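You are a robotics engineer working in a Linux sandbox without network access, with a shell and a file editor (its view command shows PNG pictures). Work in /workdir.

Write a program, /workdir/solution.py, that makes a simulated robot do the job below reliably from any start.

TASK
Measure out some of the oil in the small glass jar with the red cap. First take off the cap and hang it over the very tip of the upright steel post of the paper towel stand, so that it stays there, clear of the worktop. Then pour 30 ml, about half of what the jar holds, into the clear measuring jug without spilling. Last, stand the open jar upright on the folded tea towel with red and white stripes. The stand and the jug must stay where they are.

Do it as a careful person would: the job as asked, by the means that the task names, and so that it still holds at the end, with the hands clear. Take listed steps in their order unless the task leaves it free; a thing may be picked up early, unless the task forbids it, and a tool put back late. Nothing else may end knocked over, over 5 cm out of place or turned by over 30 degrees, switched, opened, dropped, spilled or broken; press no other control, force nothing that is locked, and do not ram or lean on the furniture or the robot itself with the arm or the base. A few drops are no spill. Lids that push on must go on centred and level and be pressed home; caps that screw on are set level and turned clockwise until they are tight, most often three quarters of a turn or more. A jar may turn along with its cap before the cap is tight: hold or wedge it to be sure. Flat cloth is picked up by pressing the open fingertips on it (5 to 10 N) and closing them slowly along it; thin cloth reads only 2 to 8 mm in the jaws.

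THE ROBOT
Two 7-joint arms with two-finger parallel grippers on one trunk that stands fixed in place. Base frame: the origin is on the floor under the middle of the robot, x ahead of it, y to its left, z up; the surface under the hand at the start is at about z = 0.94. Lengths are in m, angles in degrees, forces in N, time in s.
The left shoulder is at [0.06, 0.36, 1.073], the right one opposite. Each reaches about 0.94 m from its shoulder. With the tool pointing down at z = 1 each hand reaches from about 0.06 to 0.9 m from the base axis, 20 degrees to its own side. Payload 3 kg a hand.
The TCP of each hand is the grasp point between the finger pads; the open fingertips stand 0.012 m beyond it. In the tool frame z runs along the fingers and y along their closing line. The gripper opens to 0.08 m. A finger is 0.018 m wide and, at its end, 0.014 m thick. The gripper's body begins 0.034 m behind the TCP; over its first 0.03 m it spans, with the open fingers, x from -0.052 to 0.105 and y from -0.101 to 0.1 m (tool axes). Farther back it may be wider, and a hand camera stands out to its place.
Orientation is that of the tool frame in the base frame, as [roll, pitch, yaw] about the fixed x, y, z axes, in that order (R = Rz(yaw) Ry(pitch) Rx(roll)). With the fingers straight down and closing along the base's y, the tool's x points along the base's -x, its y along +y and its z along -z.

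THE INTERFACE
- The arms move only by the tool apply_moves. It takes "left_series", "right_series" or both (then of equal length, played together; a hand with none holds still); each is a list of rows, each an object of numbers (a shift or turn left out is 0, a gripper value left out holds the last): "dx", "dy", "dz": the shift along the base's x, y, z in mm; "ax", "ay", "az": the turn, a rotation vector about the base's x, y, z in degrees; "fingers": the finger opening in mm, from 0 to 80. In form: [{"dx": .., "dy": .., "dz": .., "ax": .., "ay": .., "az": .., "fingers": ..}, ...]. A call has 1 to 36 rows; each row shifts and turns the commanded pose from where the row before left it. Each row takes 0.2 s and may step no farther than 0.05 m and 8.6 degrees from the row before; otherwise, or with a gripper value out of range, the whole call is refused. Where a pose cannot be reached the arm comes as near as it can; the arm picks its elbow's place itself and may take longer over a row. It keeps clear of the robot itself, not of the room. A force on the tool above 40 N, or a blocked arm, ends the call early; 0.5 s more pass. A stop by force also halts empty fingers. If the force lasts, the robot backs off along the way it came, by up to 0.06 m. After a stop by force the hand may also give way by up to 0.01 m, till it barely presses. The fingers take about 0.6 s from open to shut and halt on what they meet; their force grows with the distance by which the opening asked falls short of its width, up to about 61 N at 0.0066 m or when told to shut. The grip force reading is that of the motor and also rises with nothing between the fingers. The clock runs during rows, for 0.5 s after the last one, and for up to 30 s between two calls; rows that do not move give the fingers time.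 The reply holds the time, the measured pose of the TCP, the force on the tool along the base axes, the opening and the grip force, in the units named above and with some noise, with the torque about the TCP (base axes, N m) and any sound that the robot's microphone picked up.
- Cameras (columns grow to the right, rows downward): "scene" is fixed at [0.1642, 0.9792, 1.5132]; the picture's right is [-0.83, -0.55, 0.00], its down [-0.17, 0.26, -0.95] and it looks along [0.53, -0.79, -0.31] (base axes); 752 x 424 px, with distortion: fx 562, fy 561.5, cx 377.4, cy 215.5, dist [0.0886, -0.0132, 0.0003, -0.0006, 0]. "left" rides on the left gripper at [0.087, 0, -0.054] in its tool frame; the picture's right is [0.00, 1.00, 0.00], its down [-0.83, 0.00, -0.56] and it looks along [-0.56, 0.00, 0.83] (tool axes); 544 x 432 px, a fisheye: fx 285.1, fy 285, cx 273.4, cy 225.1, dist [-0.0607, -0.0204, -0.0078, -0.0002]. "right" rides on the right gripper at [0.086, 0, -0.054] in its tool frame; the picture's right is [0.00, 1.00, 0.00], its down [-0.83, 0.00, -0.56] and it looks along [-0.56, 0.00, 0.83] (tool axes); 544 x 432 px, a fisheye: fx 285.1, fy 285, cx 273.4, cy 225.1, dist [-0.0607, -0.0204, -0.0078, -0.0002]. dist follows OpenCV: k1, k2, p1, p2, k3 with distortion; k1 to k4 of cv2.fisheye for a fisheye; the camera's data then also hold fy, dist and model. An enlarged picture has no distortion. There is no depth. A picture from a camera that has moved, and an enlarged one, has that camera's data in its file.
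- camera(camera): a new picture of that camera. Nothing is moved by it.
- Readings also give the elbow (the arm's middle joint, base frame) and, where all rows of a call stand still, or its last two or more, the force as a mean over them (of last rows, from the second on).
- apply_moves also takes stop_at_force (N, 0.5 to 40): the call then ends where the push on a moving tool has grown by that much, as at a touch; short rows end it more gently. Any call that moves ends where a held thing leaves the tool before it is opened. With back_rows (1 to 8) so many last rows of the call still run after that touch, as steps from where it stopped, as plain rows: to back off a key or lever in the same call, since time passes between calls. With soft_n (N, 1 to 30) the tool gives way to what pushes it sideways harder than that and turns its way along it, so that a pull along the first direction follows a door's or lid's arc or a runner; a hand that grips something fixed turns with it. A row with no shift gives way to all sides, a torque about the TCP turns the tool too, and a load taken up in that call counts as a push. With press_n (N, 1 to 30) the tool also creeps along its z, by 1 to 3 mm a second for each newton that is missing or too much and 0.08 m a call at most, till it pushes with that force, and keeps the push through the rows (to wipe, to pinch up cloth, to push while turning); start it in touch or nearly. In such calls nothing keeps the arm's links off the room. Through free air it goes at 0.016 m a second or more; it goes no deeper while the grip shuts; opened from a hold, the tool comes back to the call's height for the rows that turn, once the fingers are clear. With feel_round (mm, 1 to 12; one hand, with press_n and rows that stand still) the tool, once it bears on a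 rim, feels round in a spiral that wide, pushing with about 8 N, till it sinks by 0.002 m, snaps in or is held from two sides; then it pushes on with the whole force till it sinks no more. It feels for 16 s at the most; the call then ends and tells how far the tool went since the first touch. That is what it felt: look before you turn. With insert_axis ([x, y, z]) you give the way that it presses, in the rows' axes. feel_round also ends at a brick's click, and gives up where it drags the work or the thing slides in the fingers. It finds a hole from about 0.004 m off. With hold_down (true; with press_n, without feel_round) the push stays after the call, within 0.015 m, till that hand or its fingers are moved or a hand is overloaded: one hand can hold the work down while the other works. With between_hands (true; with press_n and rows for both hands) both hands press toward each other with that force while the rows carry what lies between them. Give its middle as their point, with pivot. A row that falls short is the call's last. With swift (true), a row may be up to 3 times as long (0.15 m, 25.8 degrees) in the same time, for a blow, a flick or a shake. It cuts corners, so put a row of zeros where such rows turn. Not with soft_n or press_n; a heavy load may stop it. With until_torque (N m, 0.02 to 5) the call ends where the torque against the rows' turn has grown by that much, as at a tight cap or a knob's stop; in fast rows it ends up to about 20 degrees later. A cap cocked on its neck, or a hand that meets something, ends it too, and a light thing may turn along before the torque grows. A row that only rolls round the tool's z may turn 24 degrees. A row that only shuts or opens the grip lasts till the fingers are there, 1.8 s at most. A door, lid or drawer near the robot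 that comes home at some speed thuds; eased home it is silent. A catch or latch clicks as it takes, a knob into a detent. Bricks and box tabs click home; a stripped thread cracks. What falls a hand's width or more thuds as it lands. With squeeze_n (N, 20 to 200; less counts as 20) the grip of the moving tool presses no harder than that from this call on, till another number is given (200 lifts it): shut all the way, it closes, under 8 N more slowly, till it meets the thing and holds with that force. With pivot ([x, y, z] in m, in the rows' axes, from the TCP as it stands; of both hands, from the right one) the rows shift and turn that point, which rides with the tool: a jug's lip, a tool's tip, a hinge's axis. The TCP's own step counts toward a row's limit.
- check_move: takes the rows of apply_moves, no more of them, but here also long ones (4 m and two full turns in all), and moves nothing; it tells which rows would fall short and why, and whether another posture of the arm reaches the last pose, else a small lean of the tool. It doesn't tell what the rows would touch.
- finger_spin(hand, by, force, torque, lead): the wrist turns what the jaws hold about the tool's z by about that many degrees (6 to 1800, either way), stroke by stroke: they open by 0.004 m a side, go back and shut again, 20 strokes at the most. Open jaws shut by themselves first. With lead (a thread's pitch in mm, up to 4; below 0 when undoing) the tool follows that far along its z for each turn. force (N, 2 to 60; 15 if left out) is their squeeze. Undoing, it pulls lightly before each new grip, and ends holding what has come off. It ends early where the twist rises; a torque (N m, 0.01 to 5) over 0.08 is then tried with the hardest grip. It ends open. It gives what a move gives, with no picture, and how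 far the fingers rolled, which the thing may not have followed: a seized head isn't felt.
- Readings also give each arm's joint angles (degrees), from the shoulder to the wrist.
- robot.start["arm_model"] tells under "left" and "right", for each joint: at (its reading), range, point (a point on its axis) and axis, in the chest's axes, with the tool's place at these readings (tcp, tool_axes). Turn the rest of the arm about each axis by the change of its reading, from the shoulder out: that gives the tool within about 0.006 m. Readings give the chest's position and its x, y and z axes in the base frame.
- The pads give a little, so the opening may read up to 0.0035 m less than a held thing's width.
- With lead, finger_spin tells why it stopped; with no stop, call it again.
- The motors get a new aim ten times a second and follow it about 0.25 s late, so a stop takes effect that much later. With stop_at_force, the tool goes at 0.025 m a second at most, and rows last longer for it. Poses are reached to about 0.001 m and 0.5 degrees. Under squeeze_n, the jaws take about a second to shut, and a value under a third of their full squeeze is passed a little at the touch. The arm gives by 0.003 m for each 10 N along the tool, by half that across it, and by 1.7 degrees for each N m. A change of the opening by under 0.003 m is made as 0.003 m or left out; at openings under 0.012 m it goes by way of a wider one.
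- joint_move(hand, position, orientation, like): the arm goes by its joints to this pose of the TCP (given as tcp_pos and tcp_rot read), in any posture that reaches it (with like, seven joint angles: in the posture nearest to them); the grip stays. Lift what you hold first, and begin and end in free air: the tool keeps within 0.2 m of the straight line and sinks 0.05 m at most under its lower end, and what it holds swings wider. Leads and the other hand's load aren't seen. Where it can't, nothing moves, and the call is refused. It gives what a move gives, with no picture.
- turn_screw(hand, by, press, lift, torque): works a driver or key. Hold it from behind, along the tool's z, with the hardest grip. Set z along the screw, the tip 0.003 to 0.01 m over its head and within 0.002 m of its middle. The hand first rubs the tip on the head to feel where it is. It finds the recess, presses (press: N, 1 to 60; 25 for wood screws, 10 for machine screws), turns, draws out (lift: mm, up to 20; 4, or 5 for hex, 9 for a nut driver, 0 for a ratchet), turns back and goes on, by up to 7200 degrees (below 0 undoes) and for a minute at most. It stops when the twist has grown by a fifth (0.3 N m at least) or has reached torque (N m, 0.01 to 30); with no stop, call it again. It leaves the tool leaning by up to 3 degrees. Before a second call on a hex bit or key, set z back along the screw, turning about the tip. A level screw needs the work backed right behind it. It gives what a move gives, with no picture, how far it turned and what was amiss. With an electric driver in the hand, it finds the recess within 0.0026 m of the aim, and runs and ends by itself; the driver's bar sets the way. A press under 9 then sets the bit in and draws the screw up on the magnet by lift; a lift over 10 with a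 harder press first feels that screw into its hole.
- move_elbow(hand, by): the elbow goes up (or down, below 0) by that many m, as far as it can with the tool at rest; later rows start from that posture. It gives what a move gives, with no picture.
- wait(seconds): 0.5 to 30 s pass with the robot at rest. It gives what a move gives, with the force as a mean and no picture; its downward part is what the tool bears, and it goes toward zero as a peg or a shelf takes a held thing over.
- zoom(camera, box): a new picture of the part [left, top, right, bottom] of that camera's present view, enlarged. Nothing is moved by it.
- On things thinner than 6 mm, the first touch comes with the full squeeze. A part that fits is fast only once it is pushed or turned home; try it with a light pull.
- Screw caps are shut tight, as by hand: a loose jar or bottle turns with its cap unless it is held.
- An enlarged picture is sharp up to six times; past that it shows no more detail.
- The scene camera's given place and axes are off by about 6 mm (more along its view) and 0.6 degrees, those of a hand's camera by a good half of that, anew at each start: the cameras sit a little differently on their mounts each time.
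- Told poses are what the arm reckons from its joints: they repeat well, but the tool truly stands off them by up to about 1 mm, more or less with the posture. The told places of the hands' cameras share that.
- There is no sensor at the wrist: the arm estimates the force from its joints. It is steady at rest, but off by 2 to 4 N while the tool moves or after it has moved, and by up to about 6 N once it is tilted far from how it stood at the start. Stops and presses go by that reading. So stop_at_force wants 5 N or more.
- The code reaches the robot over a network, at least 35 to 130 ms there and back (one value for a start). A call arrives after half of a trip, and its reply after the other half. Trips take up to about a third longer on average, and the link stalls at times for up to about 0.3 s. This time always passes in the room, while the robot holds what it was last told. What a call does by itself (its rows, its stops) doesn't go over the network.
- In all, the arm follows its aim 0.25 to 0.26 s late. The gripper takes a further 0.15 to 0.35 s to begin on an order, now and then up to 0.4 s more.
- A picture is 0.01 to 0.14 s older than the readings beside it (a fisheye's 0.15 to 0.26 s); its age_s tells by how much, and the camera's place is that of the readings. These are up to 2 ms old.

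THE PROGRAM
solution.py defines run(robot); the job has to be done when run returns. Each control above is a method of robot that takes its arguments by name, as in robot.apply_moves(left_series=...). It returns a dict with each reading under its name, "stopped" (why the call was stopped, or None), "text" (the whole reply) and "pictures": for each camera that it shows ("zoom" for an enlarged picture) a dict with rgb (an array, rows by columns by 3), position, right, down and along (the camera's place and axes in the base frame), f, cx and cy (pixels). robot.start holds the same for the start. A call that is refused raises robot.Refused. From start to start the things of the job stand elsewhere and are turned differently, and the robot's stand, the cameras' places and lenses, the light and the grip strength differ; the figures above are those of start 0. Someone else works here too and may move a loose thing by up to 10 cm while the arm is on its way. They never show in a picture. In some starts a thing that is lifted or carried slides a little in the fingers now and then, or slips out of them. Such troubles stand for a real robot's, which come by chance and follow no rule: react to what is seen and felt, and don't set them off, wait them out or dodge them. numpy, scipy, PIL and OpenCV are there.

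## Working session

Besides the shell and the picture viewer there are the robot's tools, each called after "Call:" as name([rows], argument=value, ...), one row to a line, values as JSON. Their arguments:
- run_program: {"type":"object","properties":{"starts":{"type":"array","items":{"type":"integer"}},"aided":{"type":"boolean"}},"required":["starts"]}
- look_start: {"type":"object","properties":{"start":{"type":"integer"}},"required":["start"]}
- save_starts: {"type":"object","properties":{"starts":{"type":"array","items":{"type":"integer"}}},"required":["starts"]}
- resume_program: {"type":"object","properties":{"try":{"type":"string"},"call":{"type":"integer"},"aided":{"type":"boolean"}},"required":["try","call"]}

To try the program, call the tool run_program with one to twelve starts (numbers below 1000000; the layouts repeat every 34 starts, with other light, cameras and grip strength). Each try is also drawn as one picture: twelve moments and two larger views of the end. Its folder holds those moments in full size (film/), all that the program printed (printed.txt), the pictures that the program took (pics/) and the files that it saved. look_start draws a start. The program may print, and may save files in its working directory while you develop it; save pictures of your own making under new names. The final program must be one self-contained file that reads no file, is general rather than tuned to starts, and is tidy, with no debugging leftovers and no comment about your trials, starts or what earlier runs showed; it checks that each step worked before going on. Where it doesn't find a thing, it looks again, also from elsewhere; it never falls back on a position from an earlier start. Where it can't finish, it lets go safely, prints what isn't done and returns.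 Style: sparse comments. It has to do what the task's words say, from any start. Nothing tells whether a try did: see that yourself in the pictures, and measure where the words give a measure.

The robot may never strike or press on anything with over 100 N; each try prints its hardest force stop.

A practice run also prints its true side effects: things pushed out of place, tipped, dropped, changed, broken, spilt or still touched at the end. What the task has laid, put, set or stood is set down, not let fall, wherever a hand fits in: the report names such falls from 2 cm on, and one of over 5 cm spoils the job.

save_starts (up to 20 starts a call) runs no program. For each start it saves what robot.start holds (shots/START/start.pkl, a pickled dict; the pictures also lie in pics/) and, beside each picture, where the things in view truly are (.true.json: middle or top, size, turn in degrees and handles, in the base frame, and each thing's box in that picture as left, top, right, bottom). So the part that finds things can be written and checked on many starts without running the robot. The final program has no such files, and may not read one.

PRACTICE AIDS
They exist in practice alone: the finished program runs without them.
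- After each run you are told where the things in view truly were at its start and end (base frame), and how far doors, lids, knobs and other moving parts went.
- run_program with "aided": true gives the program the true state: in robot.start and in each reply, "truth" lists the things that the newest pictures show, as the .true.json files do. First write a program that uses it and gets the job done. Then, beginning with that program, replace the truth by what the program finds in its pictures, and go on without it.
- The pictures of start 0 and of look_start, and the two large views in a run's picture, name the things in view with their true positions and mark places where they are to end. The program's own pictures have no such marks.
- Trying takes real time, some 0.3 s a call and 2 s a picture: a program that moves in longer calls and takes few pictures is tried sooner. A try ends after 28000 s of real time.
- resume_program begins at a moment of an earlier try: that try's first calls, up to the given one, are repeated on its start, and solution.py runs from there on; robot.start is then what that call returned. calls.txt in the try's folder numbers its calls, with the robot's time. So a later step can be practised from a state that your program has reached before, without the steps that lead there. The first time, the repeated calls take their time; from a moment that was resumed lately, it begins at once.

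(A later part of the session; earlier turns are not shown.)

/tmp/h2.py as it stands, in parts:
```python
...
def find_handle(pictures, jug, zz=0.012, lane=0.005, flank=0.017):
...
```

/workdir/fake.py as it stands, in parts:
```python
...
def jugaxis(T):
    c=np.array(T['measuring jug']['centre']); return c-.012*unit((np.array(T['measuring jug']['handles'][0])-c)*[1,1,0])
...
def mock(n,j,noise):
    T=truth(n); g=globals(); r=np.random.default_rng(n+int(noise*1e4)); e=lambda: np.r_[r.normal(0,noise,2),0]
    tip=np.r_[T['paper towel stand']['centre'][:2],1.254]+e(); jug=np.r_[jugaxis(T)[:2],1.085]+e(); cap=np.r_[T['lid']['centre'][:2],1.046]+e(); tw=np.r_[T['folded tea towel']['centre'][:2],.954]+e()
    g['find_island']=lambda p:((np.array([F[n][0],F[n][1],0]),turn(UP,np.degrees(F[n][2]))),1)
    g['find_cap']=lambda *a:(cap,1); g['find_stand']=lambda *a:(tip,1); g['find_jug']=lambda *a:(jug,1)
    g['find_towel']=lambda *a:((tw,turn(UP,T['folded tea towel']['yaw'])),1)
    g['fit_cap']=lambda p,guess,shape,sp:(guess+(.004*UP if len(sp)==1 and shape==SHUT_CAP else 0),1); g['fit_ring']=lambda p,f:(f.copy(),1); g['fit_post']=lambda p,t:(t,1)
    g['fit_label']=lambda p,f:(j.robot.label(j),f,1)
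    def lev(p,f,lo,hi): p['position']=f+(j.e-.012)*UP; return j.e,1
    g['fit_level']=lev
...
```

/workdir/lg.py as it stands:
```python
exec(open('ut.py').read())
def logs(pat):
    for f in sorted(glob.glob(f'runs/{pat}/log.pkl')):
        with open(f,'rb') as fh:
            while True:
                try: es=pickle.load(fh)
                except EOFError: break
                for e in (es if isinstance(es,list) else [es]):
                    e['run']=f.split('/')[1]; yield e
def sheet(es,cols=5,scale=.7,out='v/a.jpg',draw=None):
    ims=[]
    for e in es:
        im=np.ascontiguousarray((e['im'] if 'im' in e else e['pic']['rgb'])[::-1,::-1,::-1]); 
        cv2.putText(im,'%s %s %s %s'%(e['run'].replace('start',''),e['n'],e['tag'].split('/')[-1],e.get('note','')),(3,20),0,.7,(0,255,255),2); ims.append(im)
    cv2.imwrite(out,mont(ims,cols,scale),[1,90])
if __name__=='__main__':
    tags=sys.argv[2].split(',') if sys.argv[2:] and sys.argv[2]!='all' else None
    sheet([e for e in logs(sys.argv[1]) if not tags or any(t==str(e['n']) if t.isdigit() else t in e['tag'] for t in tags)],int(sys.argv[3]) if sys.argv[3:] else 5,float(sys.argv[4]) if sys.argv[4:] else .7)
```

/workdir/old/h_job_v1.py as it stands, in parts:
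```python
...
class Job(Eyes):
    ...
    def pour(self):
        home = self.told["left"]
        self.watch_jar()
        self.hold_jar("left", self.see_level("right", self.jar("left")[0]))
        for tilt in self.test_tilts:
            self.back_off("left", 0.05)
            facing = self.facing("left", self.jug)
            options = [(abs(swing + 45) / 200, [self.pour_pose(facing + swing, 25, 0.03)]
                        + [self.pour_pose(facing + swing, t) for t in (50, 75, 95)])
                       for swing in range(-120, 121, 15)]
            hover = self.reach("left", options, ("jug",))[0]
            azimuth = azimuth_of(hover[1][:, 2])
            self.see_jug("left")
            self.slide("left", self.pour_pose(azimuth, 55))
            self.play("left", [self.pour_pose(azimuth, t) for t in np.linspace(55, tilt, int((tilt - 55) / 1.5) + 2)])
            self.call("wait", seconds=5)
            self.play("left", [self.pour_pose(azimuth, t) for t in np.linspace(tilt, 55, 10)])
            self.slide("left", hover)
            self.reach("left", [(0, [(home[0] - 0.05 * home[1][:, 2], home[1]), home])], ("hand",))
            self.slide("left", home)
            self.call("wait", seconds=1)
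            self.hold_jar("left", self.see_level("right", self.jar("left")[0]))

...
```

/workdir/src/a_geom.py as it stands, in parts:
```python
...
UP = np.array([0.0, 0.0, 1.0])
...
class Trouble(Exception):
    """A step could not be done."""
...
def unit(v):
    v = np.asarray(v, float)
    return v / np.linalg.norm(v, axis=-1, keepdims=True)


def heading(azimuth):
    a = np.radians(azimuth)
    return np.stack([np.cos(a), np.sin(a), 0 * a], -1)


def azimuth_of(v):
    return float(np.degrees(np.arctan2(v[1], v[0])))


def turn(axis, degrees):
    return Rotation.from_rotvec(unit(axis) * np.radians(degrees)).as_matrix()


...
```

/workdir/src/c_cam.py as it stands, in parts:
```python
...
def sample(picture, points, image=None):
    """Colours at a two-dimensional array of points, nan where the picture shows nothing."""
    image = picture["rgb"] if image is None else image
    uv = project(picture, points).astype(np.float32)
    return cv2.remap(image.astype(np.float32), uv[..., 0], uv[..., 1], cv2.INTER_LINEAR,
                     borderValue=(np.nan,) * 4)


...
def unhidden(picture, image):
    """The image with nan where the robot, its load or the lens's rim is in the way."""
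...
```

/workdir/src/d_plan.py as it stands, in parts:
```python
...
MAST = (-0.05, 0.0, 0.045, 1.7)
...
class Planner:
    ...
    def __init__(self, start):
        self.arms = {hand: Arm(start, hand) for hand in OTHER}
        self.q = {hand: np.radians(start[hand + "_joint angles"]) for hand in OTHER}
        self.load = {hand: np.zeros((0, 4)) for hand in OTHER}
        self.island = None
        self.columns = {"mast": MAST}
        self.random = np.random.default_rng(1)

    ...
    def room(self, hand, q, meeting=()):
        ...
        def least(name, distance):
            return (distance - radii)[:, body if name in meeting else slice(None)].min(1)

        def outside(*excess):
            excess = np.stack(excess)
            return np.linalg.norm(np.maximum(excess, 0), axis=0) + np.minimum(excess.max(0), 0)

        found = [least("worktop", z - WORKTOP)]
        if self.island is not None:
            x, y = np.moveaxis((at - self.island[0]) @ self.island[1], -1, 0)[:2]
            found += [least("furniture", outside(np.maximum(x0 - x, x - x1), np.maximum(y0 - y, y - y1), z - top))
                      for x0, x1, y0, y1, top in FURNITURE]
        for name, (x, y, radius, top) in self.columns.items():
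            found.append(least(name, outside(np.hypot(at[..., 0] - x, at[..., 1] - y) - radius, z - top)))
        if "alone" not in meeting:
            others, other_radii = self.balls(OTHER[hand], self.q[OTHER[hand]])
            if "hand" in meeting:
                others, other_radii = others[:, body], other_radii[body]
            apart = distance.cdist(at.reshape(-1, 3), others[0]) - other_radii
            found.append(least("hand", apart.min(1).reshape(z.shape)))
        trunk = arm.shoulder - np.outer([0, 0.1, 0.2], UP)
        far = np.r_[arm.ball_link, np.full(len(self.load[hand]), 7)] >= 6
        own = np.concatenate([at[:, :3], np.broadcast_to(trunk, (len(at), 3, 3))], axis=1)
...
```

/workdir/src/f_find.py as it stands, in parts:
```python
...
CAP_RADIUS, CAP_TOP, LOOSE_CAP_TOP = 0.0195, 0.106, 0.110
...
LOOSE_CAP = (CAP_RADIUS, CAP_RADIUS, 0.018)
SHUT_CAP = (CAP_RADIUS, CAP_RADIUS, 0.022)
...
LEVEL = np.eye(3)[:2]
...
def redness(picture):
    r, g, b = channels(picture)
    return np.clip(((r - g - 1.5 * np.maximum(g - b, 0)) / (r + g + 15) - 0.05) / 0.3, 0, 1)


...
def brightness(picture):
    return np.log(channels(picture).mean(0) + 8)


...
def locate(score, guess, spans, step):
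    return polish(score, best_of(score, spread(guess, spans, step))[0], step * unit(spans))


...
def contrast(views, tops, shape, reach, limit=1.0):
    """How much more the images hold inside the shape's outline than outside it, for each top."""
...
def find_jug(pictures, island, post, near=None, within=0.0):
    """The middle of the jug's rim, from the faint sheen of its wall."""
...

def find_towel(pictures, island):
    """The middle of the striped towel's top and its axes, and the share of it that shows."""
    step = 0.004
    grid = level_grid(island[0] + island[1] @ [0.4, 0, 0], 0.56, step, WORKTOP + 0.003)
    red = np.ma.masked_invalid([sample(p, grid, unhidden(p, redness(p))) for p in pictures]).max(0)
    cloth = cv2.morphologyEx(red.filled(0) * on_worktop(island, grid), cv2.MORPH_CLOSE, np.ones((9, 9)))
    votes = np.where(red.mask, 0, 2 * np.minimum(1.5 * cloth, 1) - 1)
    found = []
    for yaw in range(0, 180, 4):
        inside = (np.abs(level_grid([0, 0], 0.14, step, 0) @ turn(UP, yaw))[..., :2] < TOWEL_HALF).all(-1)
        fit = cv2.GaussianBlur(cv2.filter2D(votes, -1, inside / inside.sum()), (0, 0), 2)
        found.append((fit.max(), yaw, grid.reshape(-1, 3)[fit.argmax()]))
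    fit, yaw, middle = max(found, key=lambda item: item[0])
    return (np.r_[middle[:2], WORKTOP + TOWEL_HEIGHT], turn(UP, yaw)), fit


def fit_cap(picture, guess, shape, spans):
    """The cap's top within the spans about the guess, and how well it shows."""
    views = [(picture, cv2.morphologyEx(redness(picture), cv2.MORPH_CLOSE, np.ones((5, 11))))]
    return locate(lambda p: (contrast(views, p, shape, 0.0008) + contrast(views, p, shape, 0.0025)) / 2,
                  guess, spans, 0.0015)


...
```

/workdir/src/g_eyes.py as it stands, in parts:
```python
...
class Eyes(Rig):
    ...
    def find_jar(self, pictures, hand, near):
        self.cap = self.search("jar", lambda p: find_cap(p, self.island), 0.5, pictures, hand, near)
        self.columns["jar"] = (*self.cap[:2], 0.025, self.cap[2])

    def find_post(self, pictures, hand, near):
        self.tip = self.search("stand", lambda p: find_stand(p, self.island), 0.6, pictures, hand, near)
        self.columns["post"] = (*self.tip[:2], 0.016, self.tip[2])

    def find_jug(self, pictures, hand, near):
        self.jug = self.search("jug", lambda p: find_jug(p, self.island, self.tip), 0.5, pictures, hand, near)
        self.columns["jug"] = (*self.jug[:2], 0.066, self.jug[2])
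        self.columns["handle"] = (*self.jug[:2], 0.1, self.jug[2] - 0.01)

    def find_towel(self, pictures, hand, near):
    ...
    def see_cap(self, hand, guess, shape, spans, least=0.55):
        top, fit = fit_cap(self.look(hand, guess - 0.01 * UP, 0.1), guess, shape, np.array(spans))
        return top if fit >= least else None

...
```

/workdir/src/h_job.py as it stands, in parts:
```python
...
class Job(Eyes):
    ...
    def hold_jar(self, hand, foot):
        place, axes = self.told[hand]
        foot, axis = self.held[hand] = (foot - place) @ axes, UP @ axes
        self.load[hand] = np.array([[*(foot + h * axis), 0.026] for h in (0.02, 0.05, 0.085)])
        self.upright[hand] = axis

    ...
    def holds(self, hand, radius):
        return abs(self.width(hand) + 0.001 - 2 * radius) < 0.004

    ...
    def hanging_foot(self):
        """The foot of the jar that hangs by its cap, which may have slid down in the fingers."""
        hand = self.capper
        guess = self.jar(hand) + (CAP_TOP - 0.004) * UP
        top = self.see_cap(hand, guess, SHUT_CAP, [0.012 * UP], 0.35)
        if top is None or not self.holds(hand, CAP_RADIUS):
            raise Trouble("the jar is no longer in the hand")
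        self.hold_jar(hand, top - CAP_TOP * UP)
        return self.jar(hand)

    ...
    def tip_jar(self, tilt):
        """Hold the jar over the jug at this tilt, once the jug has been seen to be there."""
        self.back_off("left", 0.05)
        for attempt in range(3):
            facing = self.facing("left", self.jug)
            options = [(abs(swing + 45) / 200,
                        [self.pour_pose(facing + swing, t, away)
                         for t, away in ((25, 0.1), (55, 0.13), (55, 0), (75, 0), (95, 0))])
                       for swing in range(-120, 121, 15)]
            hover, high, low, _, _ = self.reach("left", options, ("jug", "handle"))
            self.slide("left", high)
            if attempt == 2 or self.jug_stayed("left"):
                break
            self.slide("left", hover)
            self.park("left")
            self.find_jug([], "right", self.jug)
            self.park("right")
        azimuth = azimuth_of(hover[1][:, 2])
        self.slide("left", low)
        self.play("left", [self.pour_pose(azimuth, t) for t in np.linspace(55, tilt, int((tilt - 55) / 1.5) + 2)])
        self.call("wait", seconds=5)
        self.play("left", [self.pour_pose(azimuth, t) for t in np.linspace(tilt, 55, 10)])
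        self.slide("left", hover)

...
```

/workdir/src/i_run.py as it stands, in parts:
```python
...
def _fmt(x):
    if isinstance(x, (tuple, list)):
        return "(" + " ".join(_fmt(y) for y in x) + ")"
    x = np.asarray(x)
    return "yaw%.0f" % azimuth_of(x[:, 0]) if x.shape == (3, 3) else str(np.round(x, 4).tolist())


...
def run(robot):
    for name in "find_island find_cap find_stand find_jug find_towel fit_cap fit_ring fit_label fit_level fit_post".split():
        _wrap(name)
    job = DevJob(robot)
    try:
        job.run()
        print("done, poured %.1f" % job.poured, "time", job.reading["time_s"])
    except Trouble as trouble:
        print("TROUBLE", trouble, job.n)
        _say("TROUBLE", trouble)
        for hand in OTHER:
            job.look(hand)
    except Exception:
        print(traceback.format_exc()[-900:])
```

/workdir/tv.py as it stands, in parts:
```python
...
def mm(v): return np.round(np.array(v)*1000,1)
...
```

View /workdir/v/a.jpg

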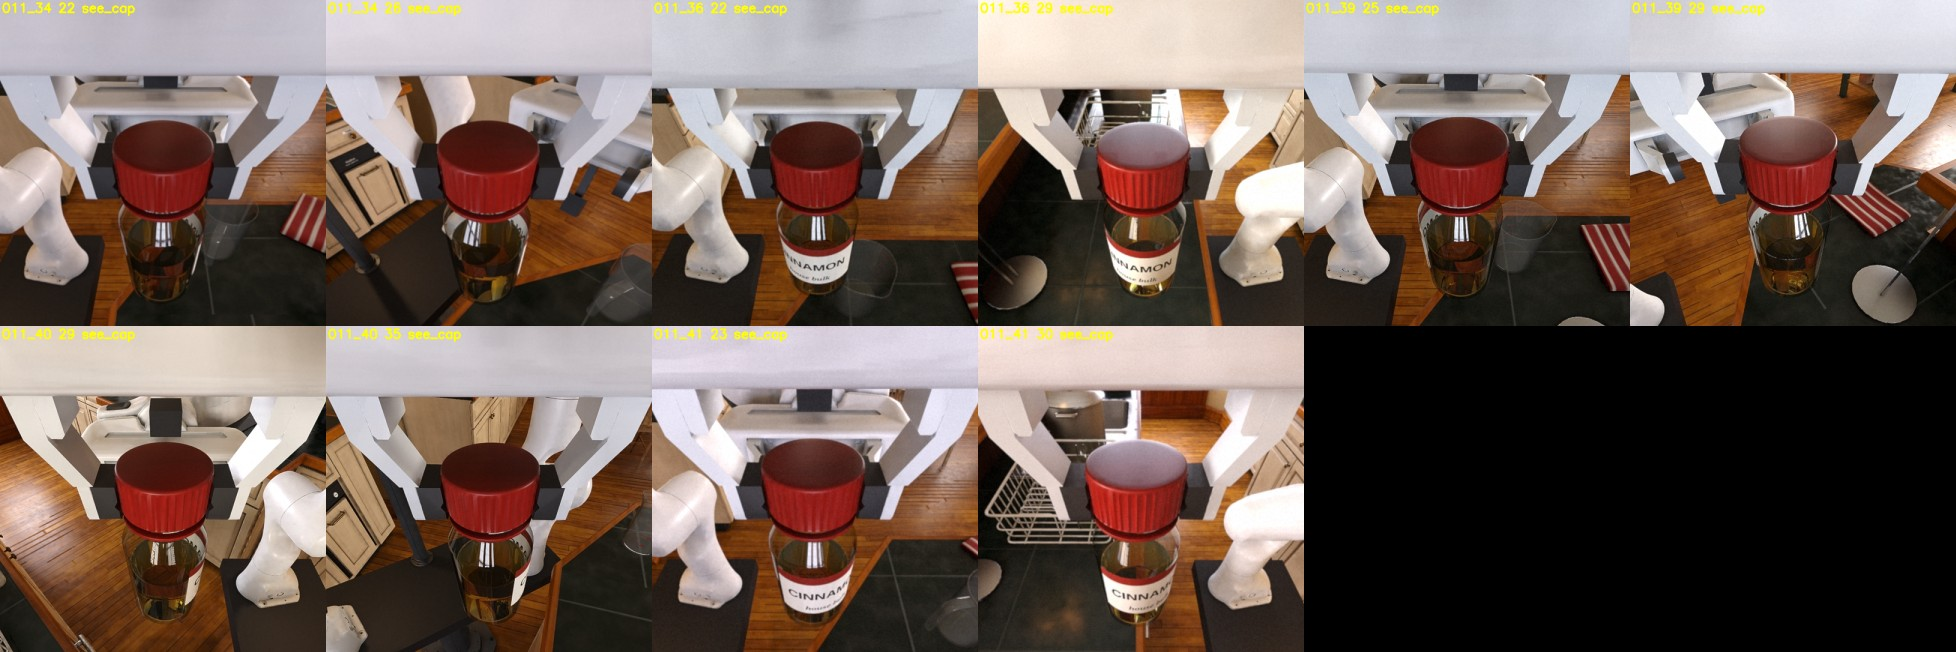

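```bash
cd /workdir; cat > /tmp/c1.py <<'P'
exec(open('tv.py').read())
def fit_cap2(picture, guess, shape, spans, w=0.3):
    red = cv2.morphologyEx(redness(picture), cv2.MORPH_CLOSE, np.ones((5, 11)))
    rim = CAP_RADIUS * heading(azimuth_of(picture["position"] - guess) + np.arange(-60, 61, 10)) - 0.0007*UP
    def score(tops):
        wall, lid = (np.nan_to_num(sample(picture, tops[:, None] + rim + r * UP, red)) for r in (-0.002, 0.002))
        edges = sum(contrast([(picture, red)], tops, shape, reach) for reach in (0.0008, 0.0025)) / 2
        return edges + w * (wall * (1 - lid)).mean(1)
    return locate(score, guess, spans, 0.0015)
for e in logs('011_*'):
    t=e['tag']
    if 'see_cap' not in t: continue
    g=e['guess']+.01*UP; ax=e['pose'][e['hand']][1]
    sh,sp={'pick_jar/centre_cap':(SHUT_CAP,.018*np.eye(3)),'pick_jar':(SHUT_CAP,.006*LEVEL),'give_to_holder/hanging_foot':(SHUT_CAP,[.012*UP]),'unscrew':(SHUT_CAP,np.diag([.008,.008,.016])),'regrip_cap':(LOOSE_CAP,[.005*ax[:,1],.015*UP]),'hang_cap':(LOOSE_CAP,[.008*UP] if e['T']['lid']['centre'][2]>1.26 else .005*np.eye(3))}[t[:-8]]
    true=np.array(e['T']['lid']['centre'])+.009*UP
    a,fa=fit_cap(e['pic'],g,sh,np.array(sp)); b,fb=fit_cap2(e['pic'],g,sh,np.array(sp))
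    print(e['run'][-2:],t[:-8][-14:].ljust(14),mm(a-true),round(fa,2),mm(b-true),round(fb,2))
P
python3 /tmp/c1.py | sort -k2,2 -s
```

```text
34 hang_cap       [-0.2  0.2  0.7] 0.7 [-0.2  0.2  0.7] 0.99
34 hang_cap       [5.2 2.8 1.5] 0.64 [3.2 2.1 1.7] 0.85
36 hang_cap       [-0.6  0.1  1.5] 0.55 [-0.6  0.1  1.5] 0.81
36 hang_cap       [1.9 0.1 3.3] 0.81 [3.9 0.9 3.3] 1.09
39 hang_cap       [0.9 1.6 1.2] 0.73 [0.9 1.6 1.1] 1.03
39 hang_cap       [-0.4  0.8  0. ] 0.84 [-0.1  1.5 -0. ] 1.13
40 hang_cap       [1.4 0.5 1.4] 0.89 [1.4 0.5 1.4] 1.17
40 hang_cap       [ 1.9  0.1 -1.8] 0.87 [ 0.8 -0.1 -1.6] 1.06
34 jar/centre_cap [-2.8 -1.7 -0.7] 0.98 [-2.8 -1.7 -0.7] 0.98
34 jar/centre_cap [ 1.9 -2.6  0.1] 0.99 [ 1.9 -2.6  0.1] 0.99
36 jar/centre_cap [ 2.7  0.3 -4.3] 0.97 [ 2.7  0.3 -4.3] 0.97
36 jar/centre_cap [-2.   1.8 -3.9] 1.0 [-2.   1.8 -3.9] 1.0
39 jar/centre_cap [-0.4  1.2 -0.5] 0.99 [-0.5  1.2 -0.4] 0.99
39 jar/centre_cap [ 0.6  2.1 -0.4] 0.99 [0.5 2.7 0.5] 0.99
40 jar/centre_cap [ 0.1 -1.6 -1.6] 1.0 [ 0.1 -1.6 -1.6] 1.0
40 jar/centre_cap [-0.9 -0.4 -0.2] 1.0 [-0.9 -0.4 -0.2] 1.0
41 jar/centre_cap [-1.7 -1.1  2.8] 0.98 [-1.7 -1.1  2.8] 0.98
41 jar/centre_cap [ 1.6 -3.5  2.7] 1.0 [ 1.6 -3.5  2.7] 1.0
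46 jar/centre_cap [ 5.5 -4.2 -2.5] 1.0 [ 5.5 -4.2 -2.5] 1.0
46 jar/centre_cap [ 2.9  4.  -2.2] 0.97 [ 2.9  4.  -2.2] 0.97
34 pick_jar       [0.  0.6 0. ] 0.79 [0.  0.6 0. ] 0.79
36 pick_jar       [-0.1 -0.4  0. ] 0.81 [-0.1 -0.3  0. ] 0.82
39 pick_jar       [0.5 0.6 0. ] 0.78 [0.6 0.5 0. ] 0.79
40 pick_jar       [ 0.6 -0.4  0. ] 0.68 [ 0.6 -0.4  0. ] 0.68
41 pick_jar       [ 0.8 -0.3  0. ] 0.83 [ 0.8 -0.2  0. ] 0.84
46 pick_jar       [ 0.2 -1.7  0. ] 0.66 [ 0.4 -1.6  0. ] 0.66
34 r/hanging_foot [-1.  -0.   0.2] 0.75 [-1.  -0.   0.2] 0.76
34 r/hanging_foot [-0.  -0.   0.1] 0.82 [-0.  -0.   0.1] 0.82
36 r/hanging_foot [-0. -2.  0.] 0.8 [-0.  -2.   0.1] 0.8
36 r/hanging_foot [-0.   2.  -0.1] 0.57 [-0.   2.   1.4] 0.62
39 r/hanging_foot [-0.  -1.   0.4] 0.78 [-0.  -1.   0.6] 0.78
39 r/hanging_foot [-1.  -1.   1.4] 0.59 [-1.  -1.   2.5] 0.63
40 r/hanging_foot [-1.   0.   0.4] 0.64 [-1.   0.   0.4] 0.65
40 r/hanging_foot [-1.   0.  -0.9] 0.69 [-1.   0.  -0.9] 0.69
41 r/hanging_foot [-0.  -1.  -0.6] 0.75 [-0.  -1.  -0.6] 0.76
41 r/hanging_foot [-0. -1. -2.] 0.34 [-0.  -1.   1.2] 0.39
34 regrip_cap     [-0.1  0.5  1. ] 0.9 [-0.1  0.5  0.9] 1.17
36 regrip_cap     [-1.  -1.   1.3] 0.94 [-1.1 -1.   1.3] 1.23
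39 regrip_cap     [-0.1  1.3  0.5] 0.94 [-0.3  1.3  0.4] 1.23
40 regrip_cap     [ 0.6 -2.   0.5] 0.97 [ 0.6 -2.   0.5] 1.27
34 unscrew        [0.5 0.3 0.3] 0.98 [0.5 0.2 0.3] 0.98
36 unscrew        [-0.5 -1.4 -0.2] 0.98 [-0.5 -1.4 -0.2] 0.98
39 unscrew        [ 0.1  0.6 -0.1] 0.99 [ 0.1  0.5 -0.1] 0.99
40 unscrew        [ 0.8 -1.1  0.1] 1.0 [ 0.8 -1.1  0.1] 1.0
```

```bash
cd /workdir; python3 - <<'P'
import re
def sub(f,a,b):
    s=open(f).read(); assert s.count(a)==1,(f,a,s.count(a)); open(f,'w').write(s.replace(a,b))
sub('src/f_find.py','''def find_towel(''','''def find_handle(picture, jug):
    """The directions in which the handle may stand out from the jug: one if it shows clearly."""
    ways = heading(np.arange(0, 360, 4))[:, None]
    bar = jug - 0.018 * UP + np.linspace(0.068, 0.09, 8)[:, None] * ways
    image = unhidden(picture, brightness(picture))
    lanes = [sample(picture, bar + r * np.cross(UP, ways), image) for r in (-0.005, 0, 0.005, -0.017, 0.017)]
    ridge = np.nan_to_num(np.clip((np.min(lanes[:3], 0) - np.max(lanes[3:], 0)) / 0.25, -1, 1), nan=0.5).mean(1)
    return ways[ridge > 0.7 * ridge.max(), 0] if ridge.max() > 0.5 else ways[::6, 0]


def find_towel(''')
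sub('src/d_plan.py','self.columns = {"mast": MAST}','self.columns = {"mast": [MAST]}      # name: rows of x, y, radius, top')
sub('src/d_plan.py','''        for name, (x, y, radius, top) in self.columns.items():
            found.append(least(name, outside(np.hypot(at[..., 0] - x, at[..., 1] - y) - radius, z - top)))
''','''        for name, columns in self.columns.items():
            found += [least(name, outside(np.hypot(at[..., 0] - x, at[..., 1] - y) - radius, z - top))
                      for x, y, radius, top in columns]
''')
sub('src/g_eyes.py','(*self.cap[:2], 0.025, self.cap[2])','[(*self.cap[:2], 0.025, self.cap[2])]')
sub('src/g_eyes.py','(*self.tip[:2], 0.016, self.tip[2])','[(*self.tip[:2], 0.016, self.tip[2])]')
sub('src/g_eyes.py','''        self.columns["jug"] = (*self.jug[:2], 0.066, self.jug[2])
        self.columns["handle"] = (*self.jug[:2], 0.1, self.jug[2] - 0.01)
''','''        self.columns["jug"] = [(*self.jug[:2], 0.066, self.jug[2])] + [
            (*(self.jug + 0.082 * way)[:2], 0.022, self.jug[2] - 0.01) for way in find_handle(pictures[-1], self.jug)]
''')
sub('src/h_job.py','("jug", "handle")','("jug",)')
sub('src/h_job.py','''        top = self.see_cap(hand, guess, SHUT_CAP, [0.012 * UP], 0.35)
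        if top is None or not self.holds(hand, CAP_RADIUS):
            raise Trouble("the jar is no longer in the hand")
        self.hold_jar(hand, top - CAP_TOP * UP)
''','''        top = self.see_cap(hand, guess, SHUT_CAP, [0.012 * UP], 0.25)
        if not self.holds(hand, CAP_RADIUS):
            raise Trouble("the jar is no longer in the hand")
        if top is not None:
            self.hold_jar(hand, top - CAP_TOP * UP)
''')
sub('src/i_run.py','find_jug find_towel','find_jug find_handle find_towel')
sub('src/i_run.py','if x.shape == (3, 3) else','if x.shape == (3, 3) and abs(x[2, 2] - 1) < 1e-6 else')
sub('fake.py',"g['find_towel']=","hd=unit((np.array(T['measuring jug']['handles'][0])-jugaxis(T))*[1,1,0]); g['find_handle']=lambda *a:[turn(UP,d)@hd for d in (-5,0,5)]\n    g['find_towel']=")
P
sh mk.sh; cat > /tmp/h3.py <<'P'
exec(open('tv.py').read())
for e in logs('011_*'):
    if e['tag']=='survey/look_over':
        T=e['T']; ax=jugaxis(T); h=azimuth_of(np.array(T['measuring jug']['handles'][0])-ax)
        jug,_=find_jug([e['pic']],e['island'],e['know']['tip'],np.r_[ax[:2],1.085],.01)
        print([round((azimuth_of(w)-h+180)%360-180) for w in find_handle(e['pic'],jug)])
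P
python3 /tmp/h3.py; sh ff.sh; cut -c1-330 /tmp/f.txt
```

```text
1360 solution.py
[0]
[5, 9]
[-5]
[3]
[-2, 2]
[-3, 1]
0 right ok 138 187s cpu 8 look_ov:0.1/158 share_w:1.8/12 park:0.2/156 pick_ja:1.4/18 present:0.2/183 stand_b:0.6/29 present:0.3/72 stand_b:0.6/22 unscrew:0.5/28 regrip_:0.3/64 hang_ca:1.8/12 measure:0.3/50 tip_jar:0.2/67 show_ja:0.2/122 measure:0.0/51 tip_jar:0.2/67 show_ja:0.2/117 measure:0.0/50 stand_b:0.2/58 take_ne:0.5/47 ta
1 right ok 130 178s cpu 8 look_ov:0.2/181 share_w:1.8/12 park:0.2/156 pick_ja:1.3/18 present:0.2/183 stand_b:0.6/29 unscrew:0.3/28 regrip_:0.3/64 hang_ca:1.8/12 measure:0.2/50 tip_jar:0.2/67 show_ja:0.2/122 measure:0.0/51 tip_jar:0.2/67 show_ja:0.2/117 measure:0.0/50 stand_b:0.2/58 take_ne:0.6/34 take_ne:0.5/37 take_ne:0.7/49 ta
2 right ok 136 185s cpu 7 look_ov:0.1/147 share_w:1.8/12 park:0.2/157 pick_ja:1.3/18 present:0.2/183 stand_b:0.6/29 present:0.2/72 stand_b:0.4/27 unscrew:0.4/32 regrip_:0.3/64 hang_ca:1.8/12 measure:0.3/50 tip_jar:0.1/67 show_ja:0.1/113 measure:0.0/51 tip_jar:0.1/67 show_ja:0.1/113 measure:0.0/50 stand_b:0.2/58 take_ne:0.5/42 ta
3 right ok 139 192s cpu 9 look_ov:0.1/193 share_w:1.8/12 park:0.3/157 pick_ja:1.3/18 present:0.2/183 stand_b:0.6/29 present:0.4/79 stand_b:0.1/34 unscrew:0.6/32 regrip_:0.3/64 hang_ca:1.8/12 measure:0.4/50 tip_jar:0.1/67 show_ja:0.2/122 measure:0.0/51 tip_jar:0.1/67 show_ja:0.2/117 measure:0.0/50 stand_b:0.2/58 take_ne:0.6/36 ta
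4 right ok 140 193s cpu 17 look_ov:0.1/190 share_w:1.8/12 park:0.3/156 pick_ja:1.4/19 present:0.2/183 stand_b:0.6/29 present:0.4/80 stand_b:0.1/35 unscrew:0.7/28 regrip_:0.3/64 hang_ca:1.8/12 measure:0.3/50 tip_jar:0.1/67 show_ja:0.1/122 measure:0.0/51 tip_jar:0.1/67 show_ja:0.1/117 measure:0.0/50 stand_b:0.2/58 take_ne:1.5/39 t
5 right ok 139 188s cpu 7 look_ov:0.2/182 share_w:1.8/12 park:0.2/156 pick_ja:1.4/18 present:0.4/182 stand_b:0.6/29 present:0.2/72 stand_b:0.4/26 unscrew:0.5/28 regrip_:0.3/64 hang_ca:1.9/12 measure:0.2/50 tip_jar:0.2/67 show_ja:0.2/122 measure:0.0/51 tip_jar:0.2/67 show_ja:0.1/117 measure:0.0/50 stand_b:0.2/58 take_ne:0.5/45 ta
6 left ok 147 206s cpu 12 look_ov:0.3/141 share_w:- share_w:- share_w:1.8/12 park:0.4/156 pick_ja:1.3/19 present:0.2/185 stand_b:0.4/50 unscrew:0.1/50 regrip_:0.4/76 hang_ca:1.8/12 stand_b:0.5/58 measure:0.2/50 tip_jar:0.8/67 show_ja:0.3/122 measure:0.0/50 tip_jar:0.8/67 show_ja:0.3/116 measure:0.0/49 stand_b:0.2/58 take_ne:0.8/
7 right ok 139 190s cpu 11 look_ov:0.3/179 share_w:1.8/12 park:0.4/156 pick_ja:1.3/18 present:0.2/183 stand_b:0.6/29 present:0.3/72 stand_b:0.6/22 unscrew:0.4/32 regrip_:0.3/64 hang_ca:1.8/12 measure:0.3/50 tip_jar:0.2/67 show_ja:0.2/122 measure:0.0/51 tip_jar:0.2/67 show_ja:0.2/117 measure:0.0/50 stand_b:0.2/58 take_ne:1.0/72 t
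8 right ok 139 192s cpu 14 look_ov:0.1/192 share_w:1.8/12 park:0.3/156 pick_ja:1.3/18 present:0.2/183 stand_b:0.6/29 present:1.2/74 stand_b:0.1/33 unscrew:0.7/32 regrip_:0.3/64 hang_ca:1.8/12 measure:0.3/50 tip_jar:0.1/67 show_ja:0.2/122 measure:0.1/51 tip_jar:0.1/67 show_ja:0.1/117 measure:0.0/50 stand_b:0.2/58 take_ne:0.9/30 t
9 right ok 138 190s cpu 18 look_ov:0.1/192 share_w:1.8/12 park:0.3/156 pick_ja:1.3/19 present:0.2/182 stand_b:0.6/29 present:0.3/72 stand_b:0.3/27 unscrew:0.6/28 regrip_:0.3/64 hang_ca:1.8/12 measure:0.3/50 tip_jar:0.1/67 show_ja:0.2/123 measure:0.0/51 tip_jar:0.1/67 show_ja:0.2/117 measure:0.0/50 stand_b:0.2/58 take_ne:1.7/40 t
10 right ok 136 181s cpu 8 look_ov:0.1/189 share_w:1.8/12 park:0.2/156 pick_ja:1.4/19 present:0.2/173 stand_b:0.6/29 present:0.2/79 stand_b:0.1/34 unscrew:0.4/28 regrip_:0.3/64 hang_ca:2.0/12 measure:0.1/51 tip_jar:0.2/67 show_ja:0.1/115 measure:0.0/51 tip_jar:0.2/67 show_ja:0.1/115 measure:0.0/50 stand_b:0.2/58 take_ne:0.6/55 t
11 right ok 134 180s cpu 7 look_ov:0.1/156 share_w:1.7/12 park:0.2/156 pick_ja:1.3/18 present:0.2/183 stand_b:0.6/29 present:0.1/80 stand_b:0.1/34 unscrew:0.3/32 regrip_:0.3/64 hang_ca:1.8/12 measure:0.3/51 tip_jar:0.1/67 show_ja:0.1/122 measure:0.0/51 tip_jar:0.1/67 show_ja:0.1/117 measure:0.0/50 stand_b:0.2/58 take_ne:0.5/39 t
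12 right ok 139 190s cpu 7 look_ov:0.2/129 share_w:1.7/12 park:0.3/156 pick_ja:1.3/19 present:0.2/182 stand_b:0.6/29 present:0.3/72 stand_b:0.4/26 unscrew:0.5/32 regrip_:0.3/64 hang_ca:1.8/12 measure:0.3/50 tip_jar:0.1/67 show_ja:0.2/122 measure:0.1/51 tip_jar:0.1/67 show_ja:0.1/117 measure:0.0/50 stand_b:0.2/58 take_ne:0.5/78 t
13 right ok 141 194s cpu 20 look_ov:0.1/190 share_w:1.8/12 park:0.3/156 pick_ja:1.3/19 present:0.2/183 stand_b:0.6/29 present:1.4/83 stand_b:0.0/39 unscrew:0.7/28 regrip_:0.3/64 hang_ca:1.9/12 measure:0.3/50 tip_jar:0.1/67 show_ja:0.1/122 measure:0.0/51 tip_jar:0.1/67 show_ja:0.1/117 measure:0.0/50 stand_b:0.2/58 take_ne:2.2/37 
14 right ok 137 188s cpu 11 look_ov:0.2/189 share_w:1.7/12 park:0.2/156 pick_ja:1.3/19 present:0.2/182 stand_b:0.6/29 present:0.3/72 stand_b:0.6/22 unscrew:0.5/28 regrip_:0.3/64 hang_ca:1.8/12 measure:0.3/51 tip_jar:0.1/67 show_ja:0.1/123 measure:0.0/51 tip_jar:0.1/67 show_ja:0.1/117 measure:0.0/50 stand_b:0.2/58 take_ne:1.0/68 
15 right ok 130 175s cpu 8 look_ov:0.1/153 share_w:1.8/12 park:0.2/156 pick_ja:1.3/18 present:0.2/183 stand_b:0.6/29 unscrew:0.3/28 regrip_:0.3/64 hang_ca:2.0/12 measure:0.2/51 tip_jar:0.1/67 show_ja:0.1/122 measure:0.0/51 tip_jar:0.1/67 show_ja:0.1/117 measure:0.0/50 stand_b:0.2/58 take_ne:0.6/42 take_ne:0.6/47 take_ne:0.7/35 t
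16 right ok 139 189s cpu 11 look_ov:0.1/191 share_w:1.8/12 park:0.3/156 pick_ja:1.3/18 present:0.4/183 stand_b:0.6/29 present:0.2/72 stand_b:0.3/27 unscrew:0.4/32 regrip_:0.3/64 hang_ca:1.8/12 measure:0.3/50 tip_jar:0.1/67 show_ja:0.1/122 measure:0.0/51 tip_jar:0.1/67 show_ja:0.1/117 measure:0.0/50 stand_b:0.2/58 take_ne:1.0/67 
17 right ok 139 191s cpu 8 look_ov:0.1/186 share_w:1.7/12 park:0.2/156 pick_ja:1.3/18 present:0.2/183 stand_b:0.6/29 present:0.4/78 stand_b:0.1/33 unscrew:0.6/32 regrip_:0.3/64 hang_ca:1.8/12 measure:0.3/50 tip_jar:0.2/67 show_ja:0.1/122 measure:0.0/51 tip_jar:0.2/67 show_ja:0.1/117 measure:0.0/50 stand_b:0.2/58 take_ne:0.4/39 t
18 right ok 140 193s cpu 20 look_ov:0.2/191 share_w:1.8/12 park:0.3/157 pick_ja:1.3/19 present:0.2/183 stand_b:0.6/29 present:0.4/81 stand_b:0.1/35 unscrew:0.7/28 regrip_:0.3/64 hang_ca:1.9/12 measure:0.4/50 tip_jar:0.2/67 show_ja:0.2/122 measure:0.0/51 tip_jar:0.2/67 show_ja:0.2/117 measure:0.0/50 stand_b:0.2/58 take_ne:3.7/11 
19 left ok 154 215s cpu 11 look_ov:0.2/156 share_w:- share_w:- share_w:1.8/12 park:0.4/156 pick_ja:2.7/15 present:0.4/188 stand_b:0.4/65 present:0.2/85 stand_b:0.0/50 unscrew:0.3/50 regrip_:0.4/76 hang_ca:1.8/12 stand_b:0.4/58 measure:0.2/50 tip_jar:0.6/67 show_ja:0.3/122 measure:0.0/50 tip_jar:0.6/67 show_ja:0.2/116 measure:0.0
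20 right ok 132 183s cpu 7 look_ov:0.1/189 share_w:1.7/12 park:0.2/156 pick_ja:1.3/18 present:0.4/182 stand_b:0.6/29 unscrew:0.3/28 regrip_:0.3/64 hang_ca:1.8/12 measure:0.3/51 tip_jar:0.1/67 show_ja:0.1/122 measure:0.0/51 tip_jar:0.1/67 show_ja:0.1/117 measure:0.0/50 stand_b:0.2/58 take_ne:0.6/46 take_ne:0.5/51 take_ne:0.6/40 t
21 right ok 136 185s cpu 8 look_ov:0.1/192 share_w:1.7/12 park:0.3/156 pick_ja:1.3/18 present:0.2/182 stand_b:0.6/29 present:0.3/72 stand_b:0.6/22 unscrew:0.4/32 regrip_:0.3/64 hang_ca:1.8/12 measure:0.3/50 tip_jar:0.1/67 show_ja:0.1/122 measure:0.0/51 tip_jar:0.1/67 show_ja:0.1/117 measure:0.0/50 stand_b:0.2/58 take_ne:0.5/46 t
22 right ok 140 194s cpu 7 look_ov:0.1/187 share_w:1.8/12 park:0.2/156 pick_ja:1.3/18 present:0.2/183 stand_b:0.6/29 present:1.1/75 stand_b:0.1/34 unscrew:0.7/32 regrip_:0.3/64 hang_ca:1.8/12 measure:0.3/50 tip_jar:0.1/67 show_ja:0.1/122 measure:0.1/51 tip_jar:0.1/67 show_ja:0.1/117 measure:0.0/50 stand_b:0.2/58 take_ne:0.4/67 t
23 right ok 143 196s cpu 8 look_ov:0.2/191 share_w:1.8/12 park:0.3/157 pick_ja:1.3/18 present:0.2/182 stand_b:0.6/29 present:0.4/72 stand_b:0.3/27 unscrew:0.6/28 regrip_:0.3/64 hang_ca:1.8/12 measure:0.4/50 tip_jar:0.2/67 show_ja:0.2/122 measure:0.0/51 tip_jar:0.1/67 show_ja:0.2/117 measure:0.0/50 stand_b:0.2/58 take_ne:0.5/47 t
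24 right ok 138 187s cpu 11 look_ov:0.2/189 share_w:1.8/12 park:0.2/156 pick_ja:1.3/19 present:0.2/183 stand_b:0.6/29 present:0.2/78 stand_b:0.1/33 unscrew:0.4/28 regrip_:0.3/64 hang_ca:1.8/12 measure:0.4/50 tip_jar:0.1/67 show_ja:0.1/122 measure:0.0/51 tip_jar:0.1/67 show_ja:0.1/117 measure:0.0/50 stand_b:0.2/58 take_ne:1.0/53 
25 right ok 138 188s cpu 10 look_ov:0.2/191 share_w:1.8/12 park:0.3/156 pick_ja:1.3/18 present:0.4/183 stand_b:0.6/29 present:0.1/81 stand_b:0.1/33 unscrew:0.3/32 regrip_:0.3/64 hang_ca:1.8/12 measure:0.3/51 tip_jar:0.2/67 show_ja:0.2/122 measure:0.0/51 tip_jar:0.2/67 show_ja:0.2/117 measure:0.0/50 stand_b:0.2/58 take_ne:0.7/37 
26 right ok 140 191s cpu 7 look_ov:0.1/191 share_w:1.7/12 park:0.3/156 pick_ja:1.3/19 present:0.2/182 stand_b:0.6/29 present:0.3/72 stand_b:0.4/26 unscrew:0.5/32 regrip_:0.3/64 hang_ca:1.8/12 measure:0.3/50 tip_jar:0.1/67 show_ja:0.2/122 measure:0.0/51 tip_jar:0.1/67 show_ja:0.1/117 measure:0.0/50 stand_b:0.2/58 take_ne:0.4/62 t
27 right ok 141 194s cpu 9 look_ov:0.1/189 share_w:1.8/12 park:0.2/156 pick_ja:1.3/19 present:0.2/182 stand_b:0.6/29 present:1.6/82 stand_b:0.1/38 unscrew:0.7/28 regrip_:0.3/64 hang_ca:1.8/12 measure:0.2/50 tip_jar:0.1/67 show_ja:0.1/122 measure:0.0/51 tip_jar:0.1/67 show_ja:0.1/117 measure:0.0/50 stand_b:0.2/58 take_ne:0.5/49 t
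28 right ok 139 190s cpu 7 look_ov:0.1/189 share_w:1.8/12 park:0.2/156 pick_ja:1.4/18 present:0.3/184 stand_b:0.6/29 present:0.3/72 stand_b:0.6/22 unscrew:0.5/28 regrip_:0.3/64 hang_ca:1.8/12 measure:0.3/50 tip_jar:0.1/67 show_ja:0.1/122 measure:0.0/51 tip_jar:0.1/67 show_ja:0.1/117 measure:0.0/50 stand_b:0.2/58 take_ne:0.6/34 t
29 right ok 131 180s cpu 19 look_ov:0.2/192 share_w:1.8/12 park:0.3/156 pick_ja:1.3/18 present:0.2/183 stand_b:0.6/29 unscrew:0.3/28 regrip_:0.3/64 hang_ca:1.8/12 measure:0.3/51 tip_jar:0.2/67 show_ja:0.2/122 measure:0.0/51 tip_jar:0.2/67 show_ja:0.2/117 measure:0.0/50 stand_b:0.2/58 take_ne:1.5/28 take_ne:2.3/26 take_ne:1.9/36 
30 right ok 137 185s cpu 19 look_ov:0.2/188 share_w:1.8/12 park:0.2/156 pick_ja:1.3/18 present:0.2/183 stand_b:0.6/29 present:0.2/72 stand_b:0.3/28 unscrew:0.3/32 regrip_:0.3/64 hang_ca:1.8/12 measure:0.3/50 tip_jar:0.2/67 show_ja:0.1/122 measure:0.0/51 tip_jar:0.2/67 show_ja:0.1/117 measure:0.0/50 stand_b:0.2/58 take_ne:1.5/45 
31 right ok 140 194s cpu 21 look_ov:0.1/192 share_w:1.8/12 park:0.3/156 pick_ja:1.3/19 present:0.4/183 stand_b:0.6/29 present:0.4/77 stand_b:0.1/33 unscrew:0.5/32 regrip_:0.3/64 hang_ca:1.8/12 measure:0.3/50 tip_jar:0.1/67 show_ja:0.2/122 measure:0.1/51 tip_jar:0.2/67 show_ja:0.2/117 measure:0.0/50 stand_b:0.2/58 take_ne:2.0/27 
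32 right ok 143 197s cpu 9 look_ov:0.3/174 share_w:- share_w:2.0/11 park:0.4/156 pick_ja:1.4/18 present:0.2/182 stand_b:0.6/29 present:0.4/82 stand_b:0.1/36 unscrew:0.7/28 regrip_:0.3/65 hang_ca:2.1/11 measure:0.4/50 tip_jar:0.2/67 show_ja:0.2/122 measure:0.1/51 tip_jar:0.2/67 show_ja:0.2/117 measure:0.0/50 stand_b:0.2/58 take_n
33 right ok 137 186s cpu 18 look_ov:0.2/192 share_w:1.8/12 park:0.3/156 pick_ja:1.4/19 present:0.2/182 stand_b:0.6/29 present:0.2/72 stand_b:0.4/26 unscrew:0.5/28 regrip_:0.3/64 hang_ca:1.8/12 measure:0.4/50 tip_jar:0.1/67 show_ja:0.2/122 measure:0.0/51 tip_jar:0.1/67 show_ja:0.2/117 measure:0.0/50 stand_b:0.2/58 take_ne:1.9/36 
```

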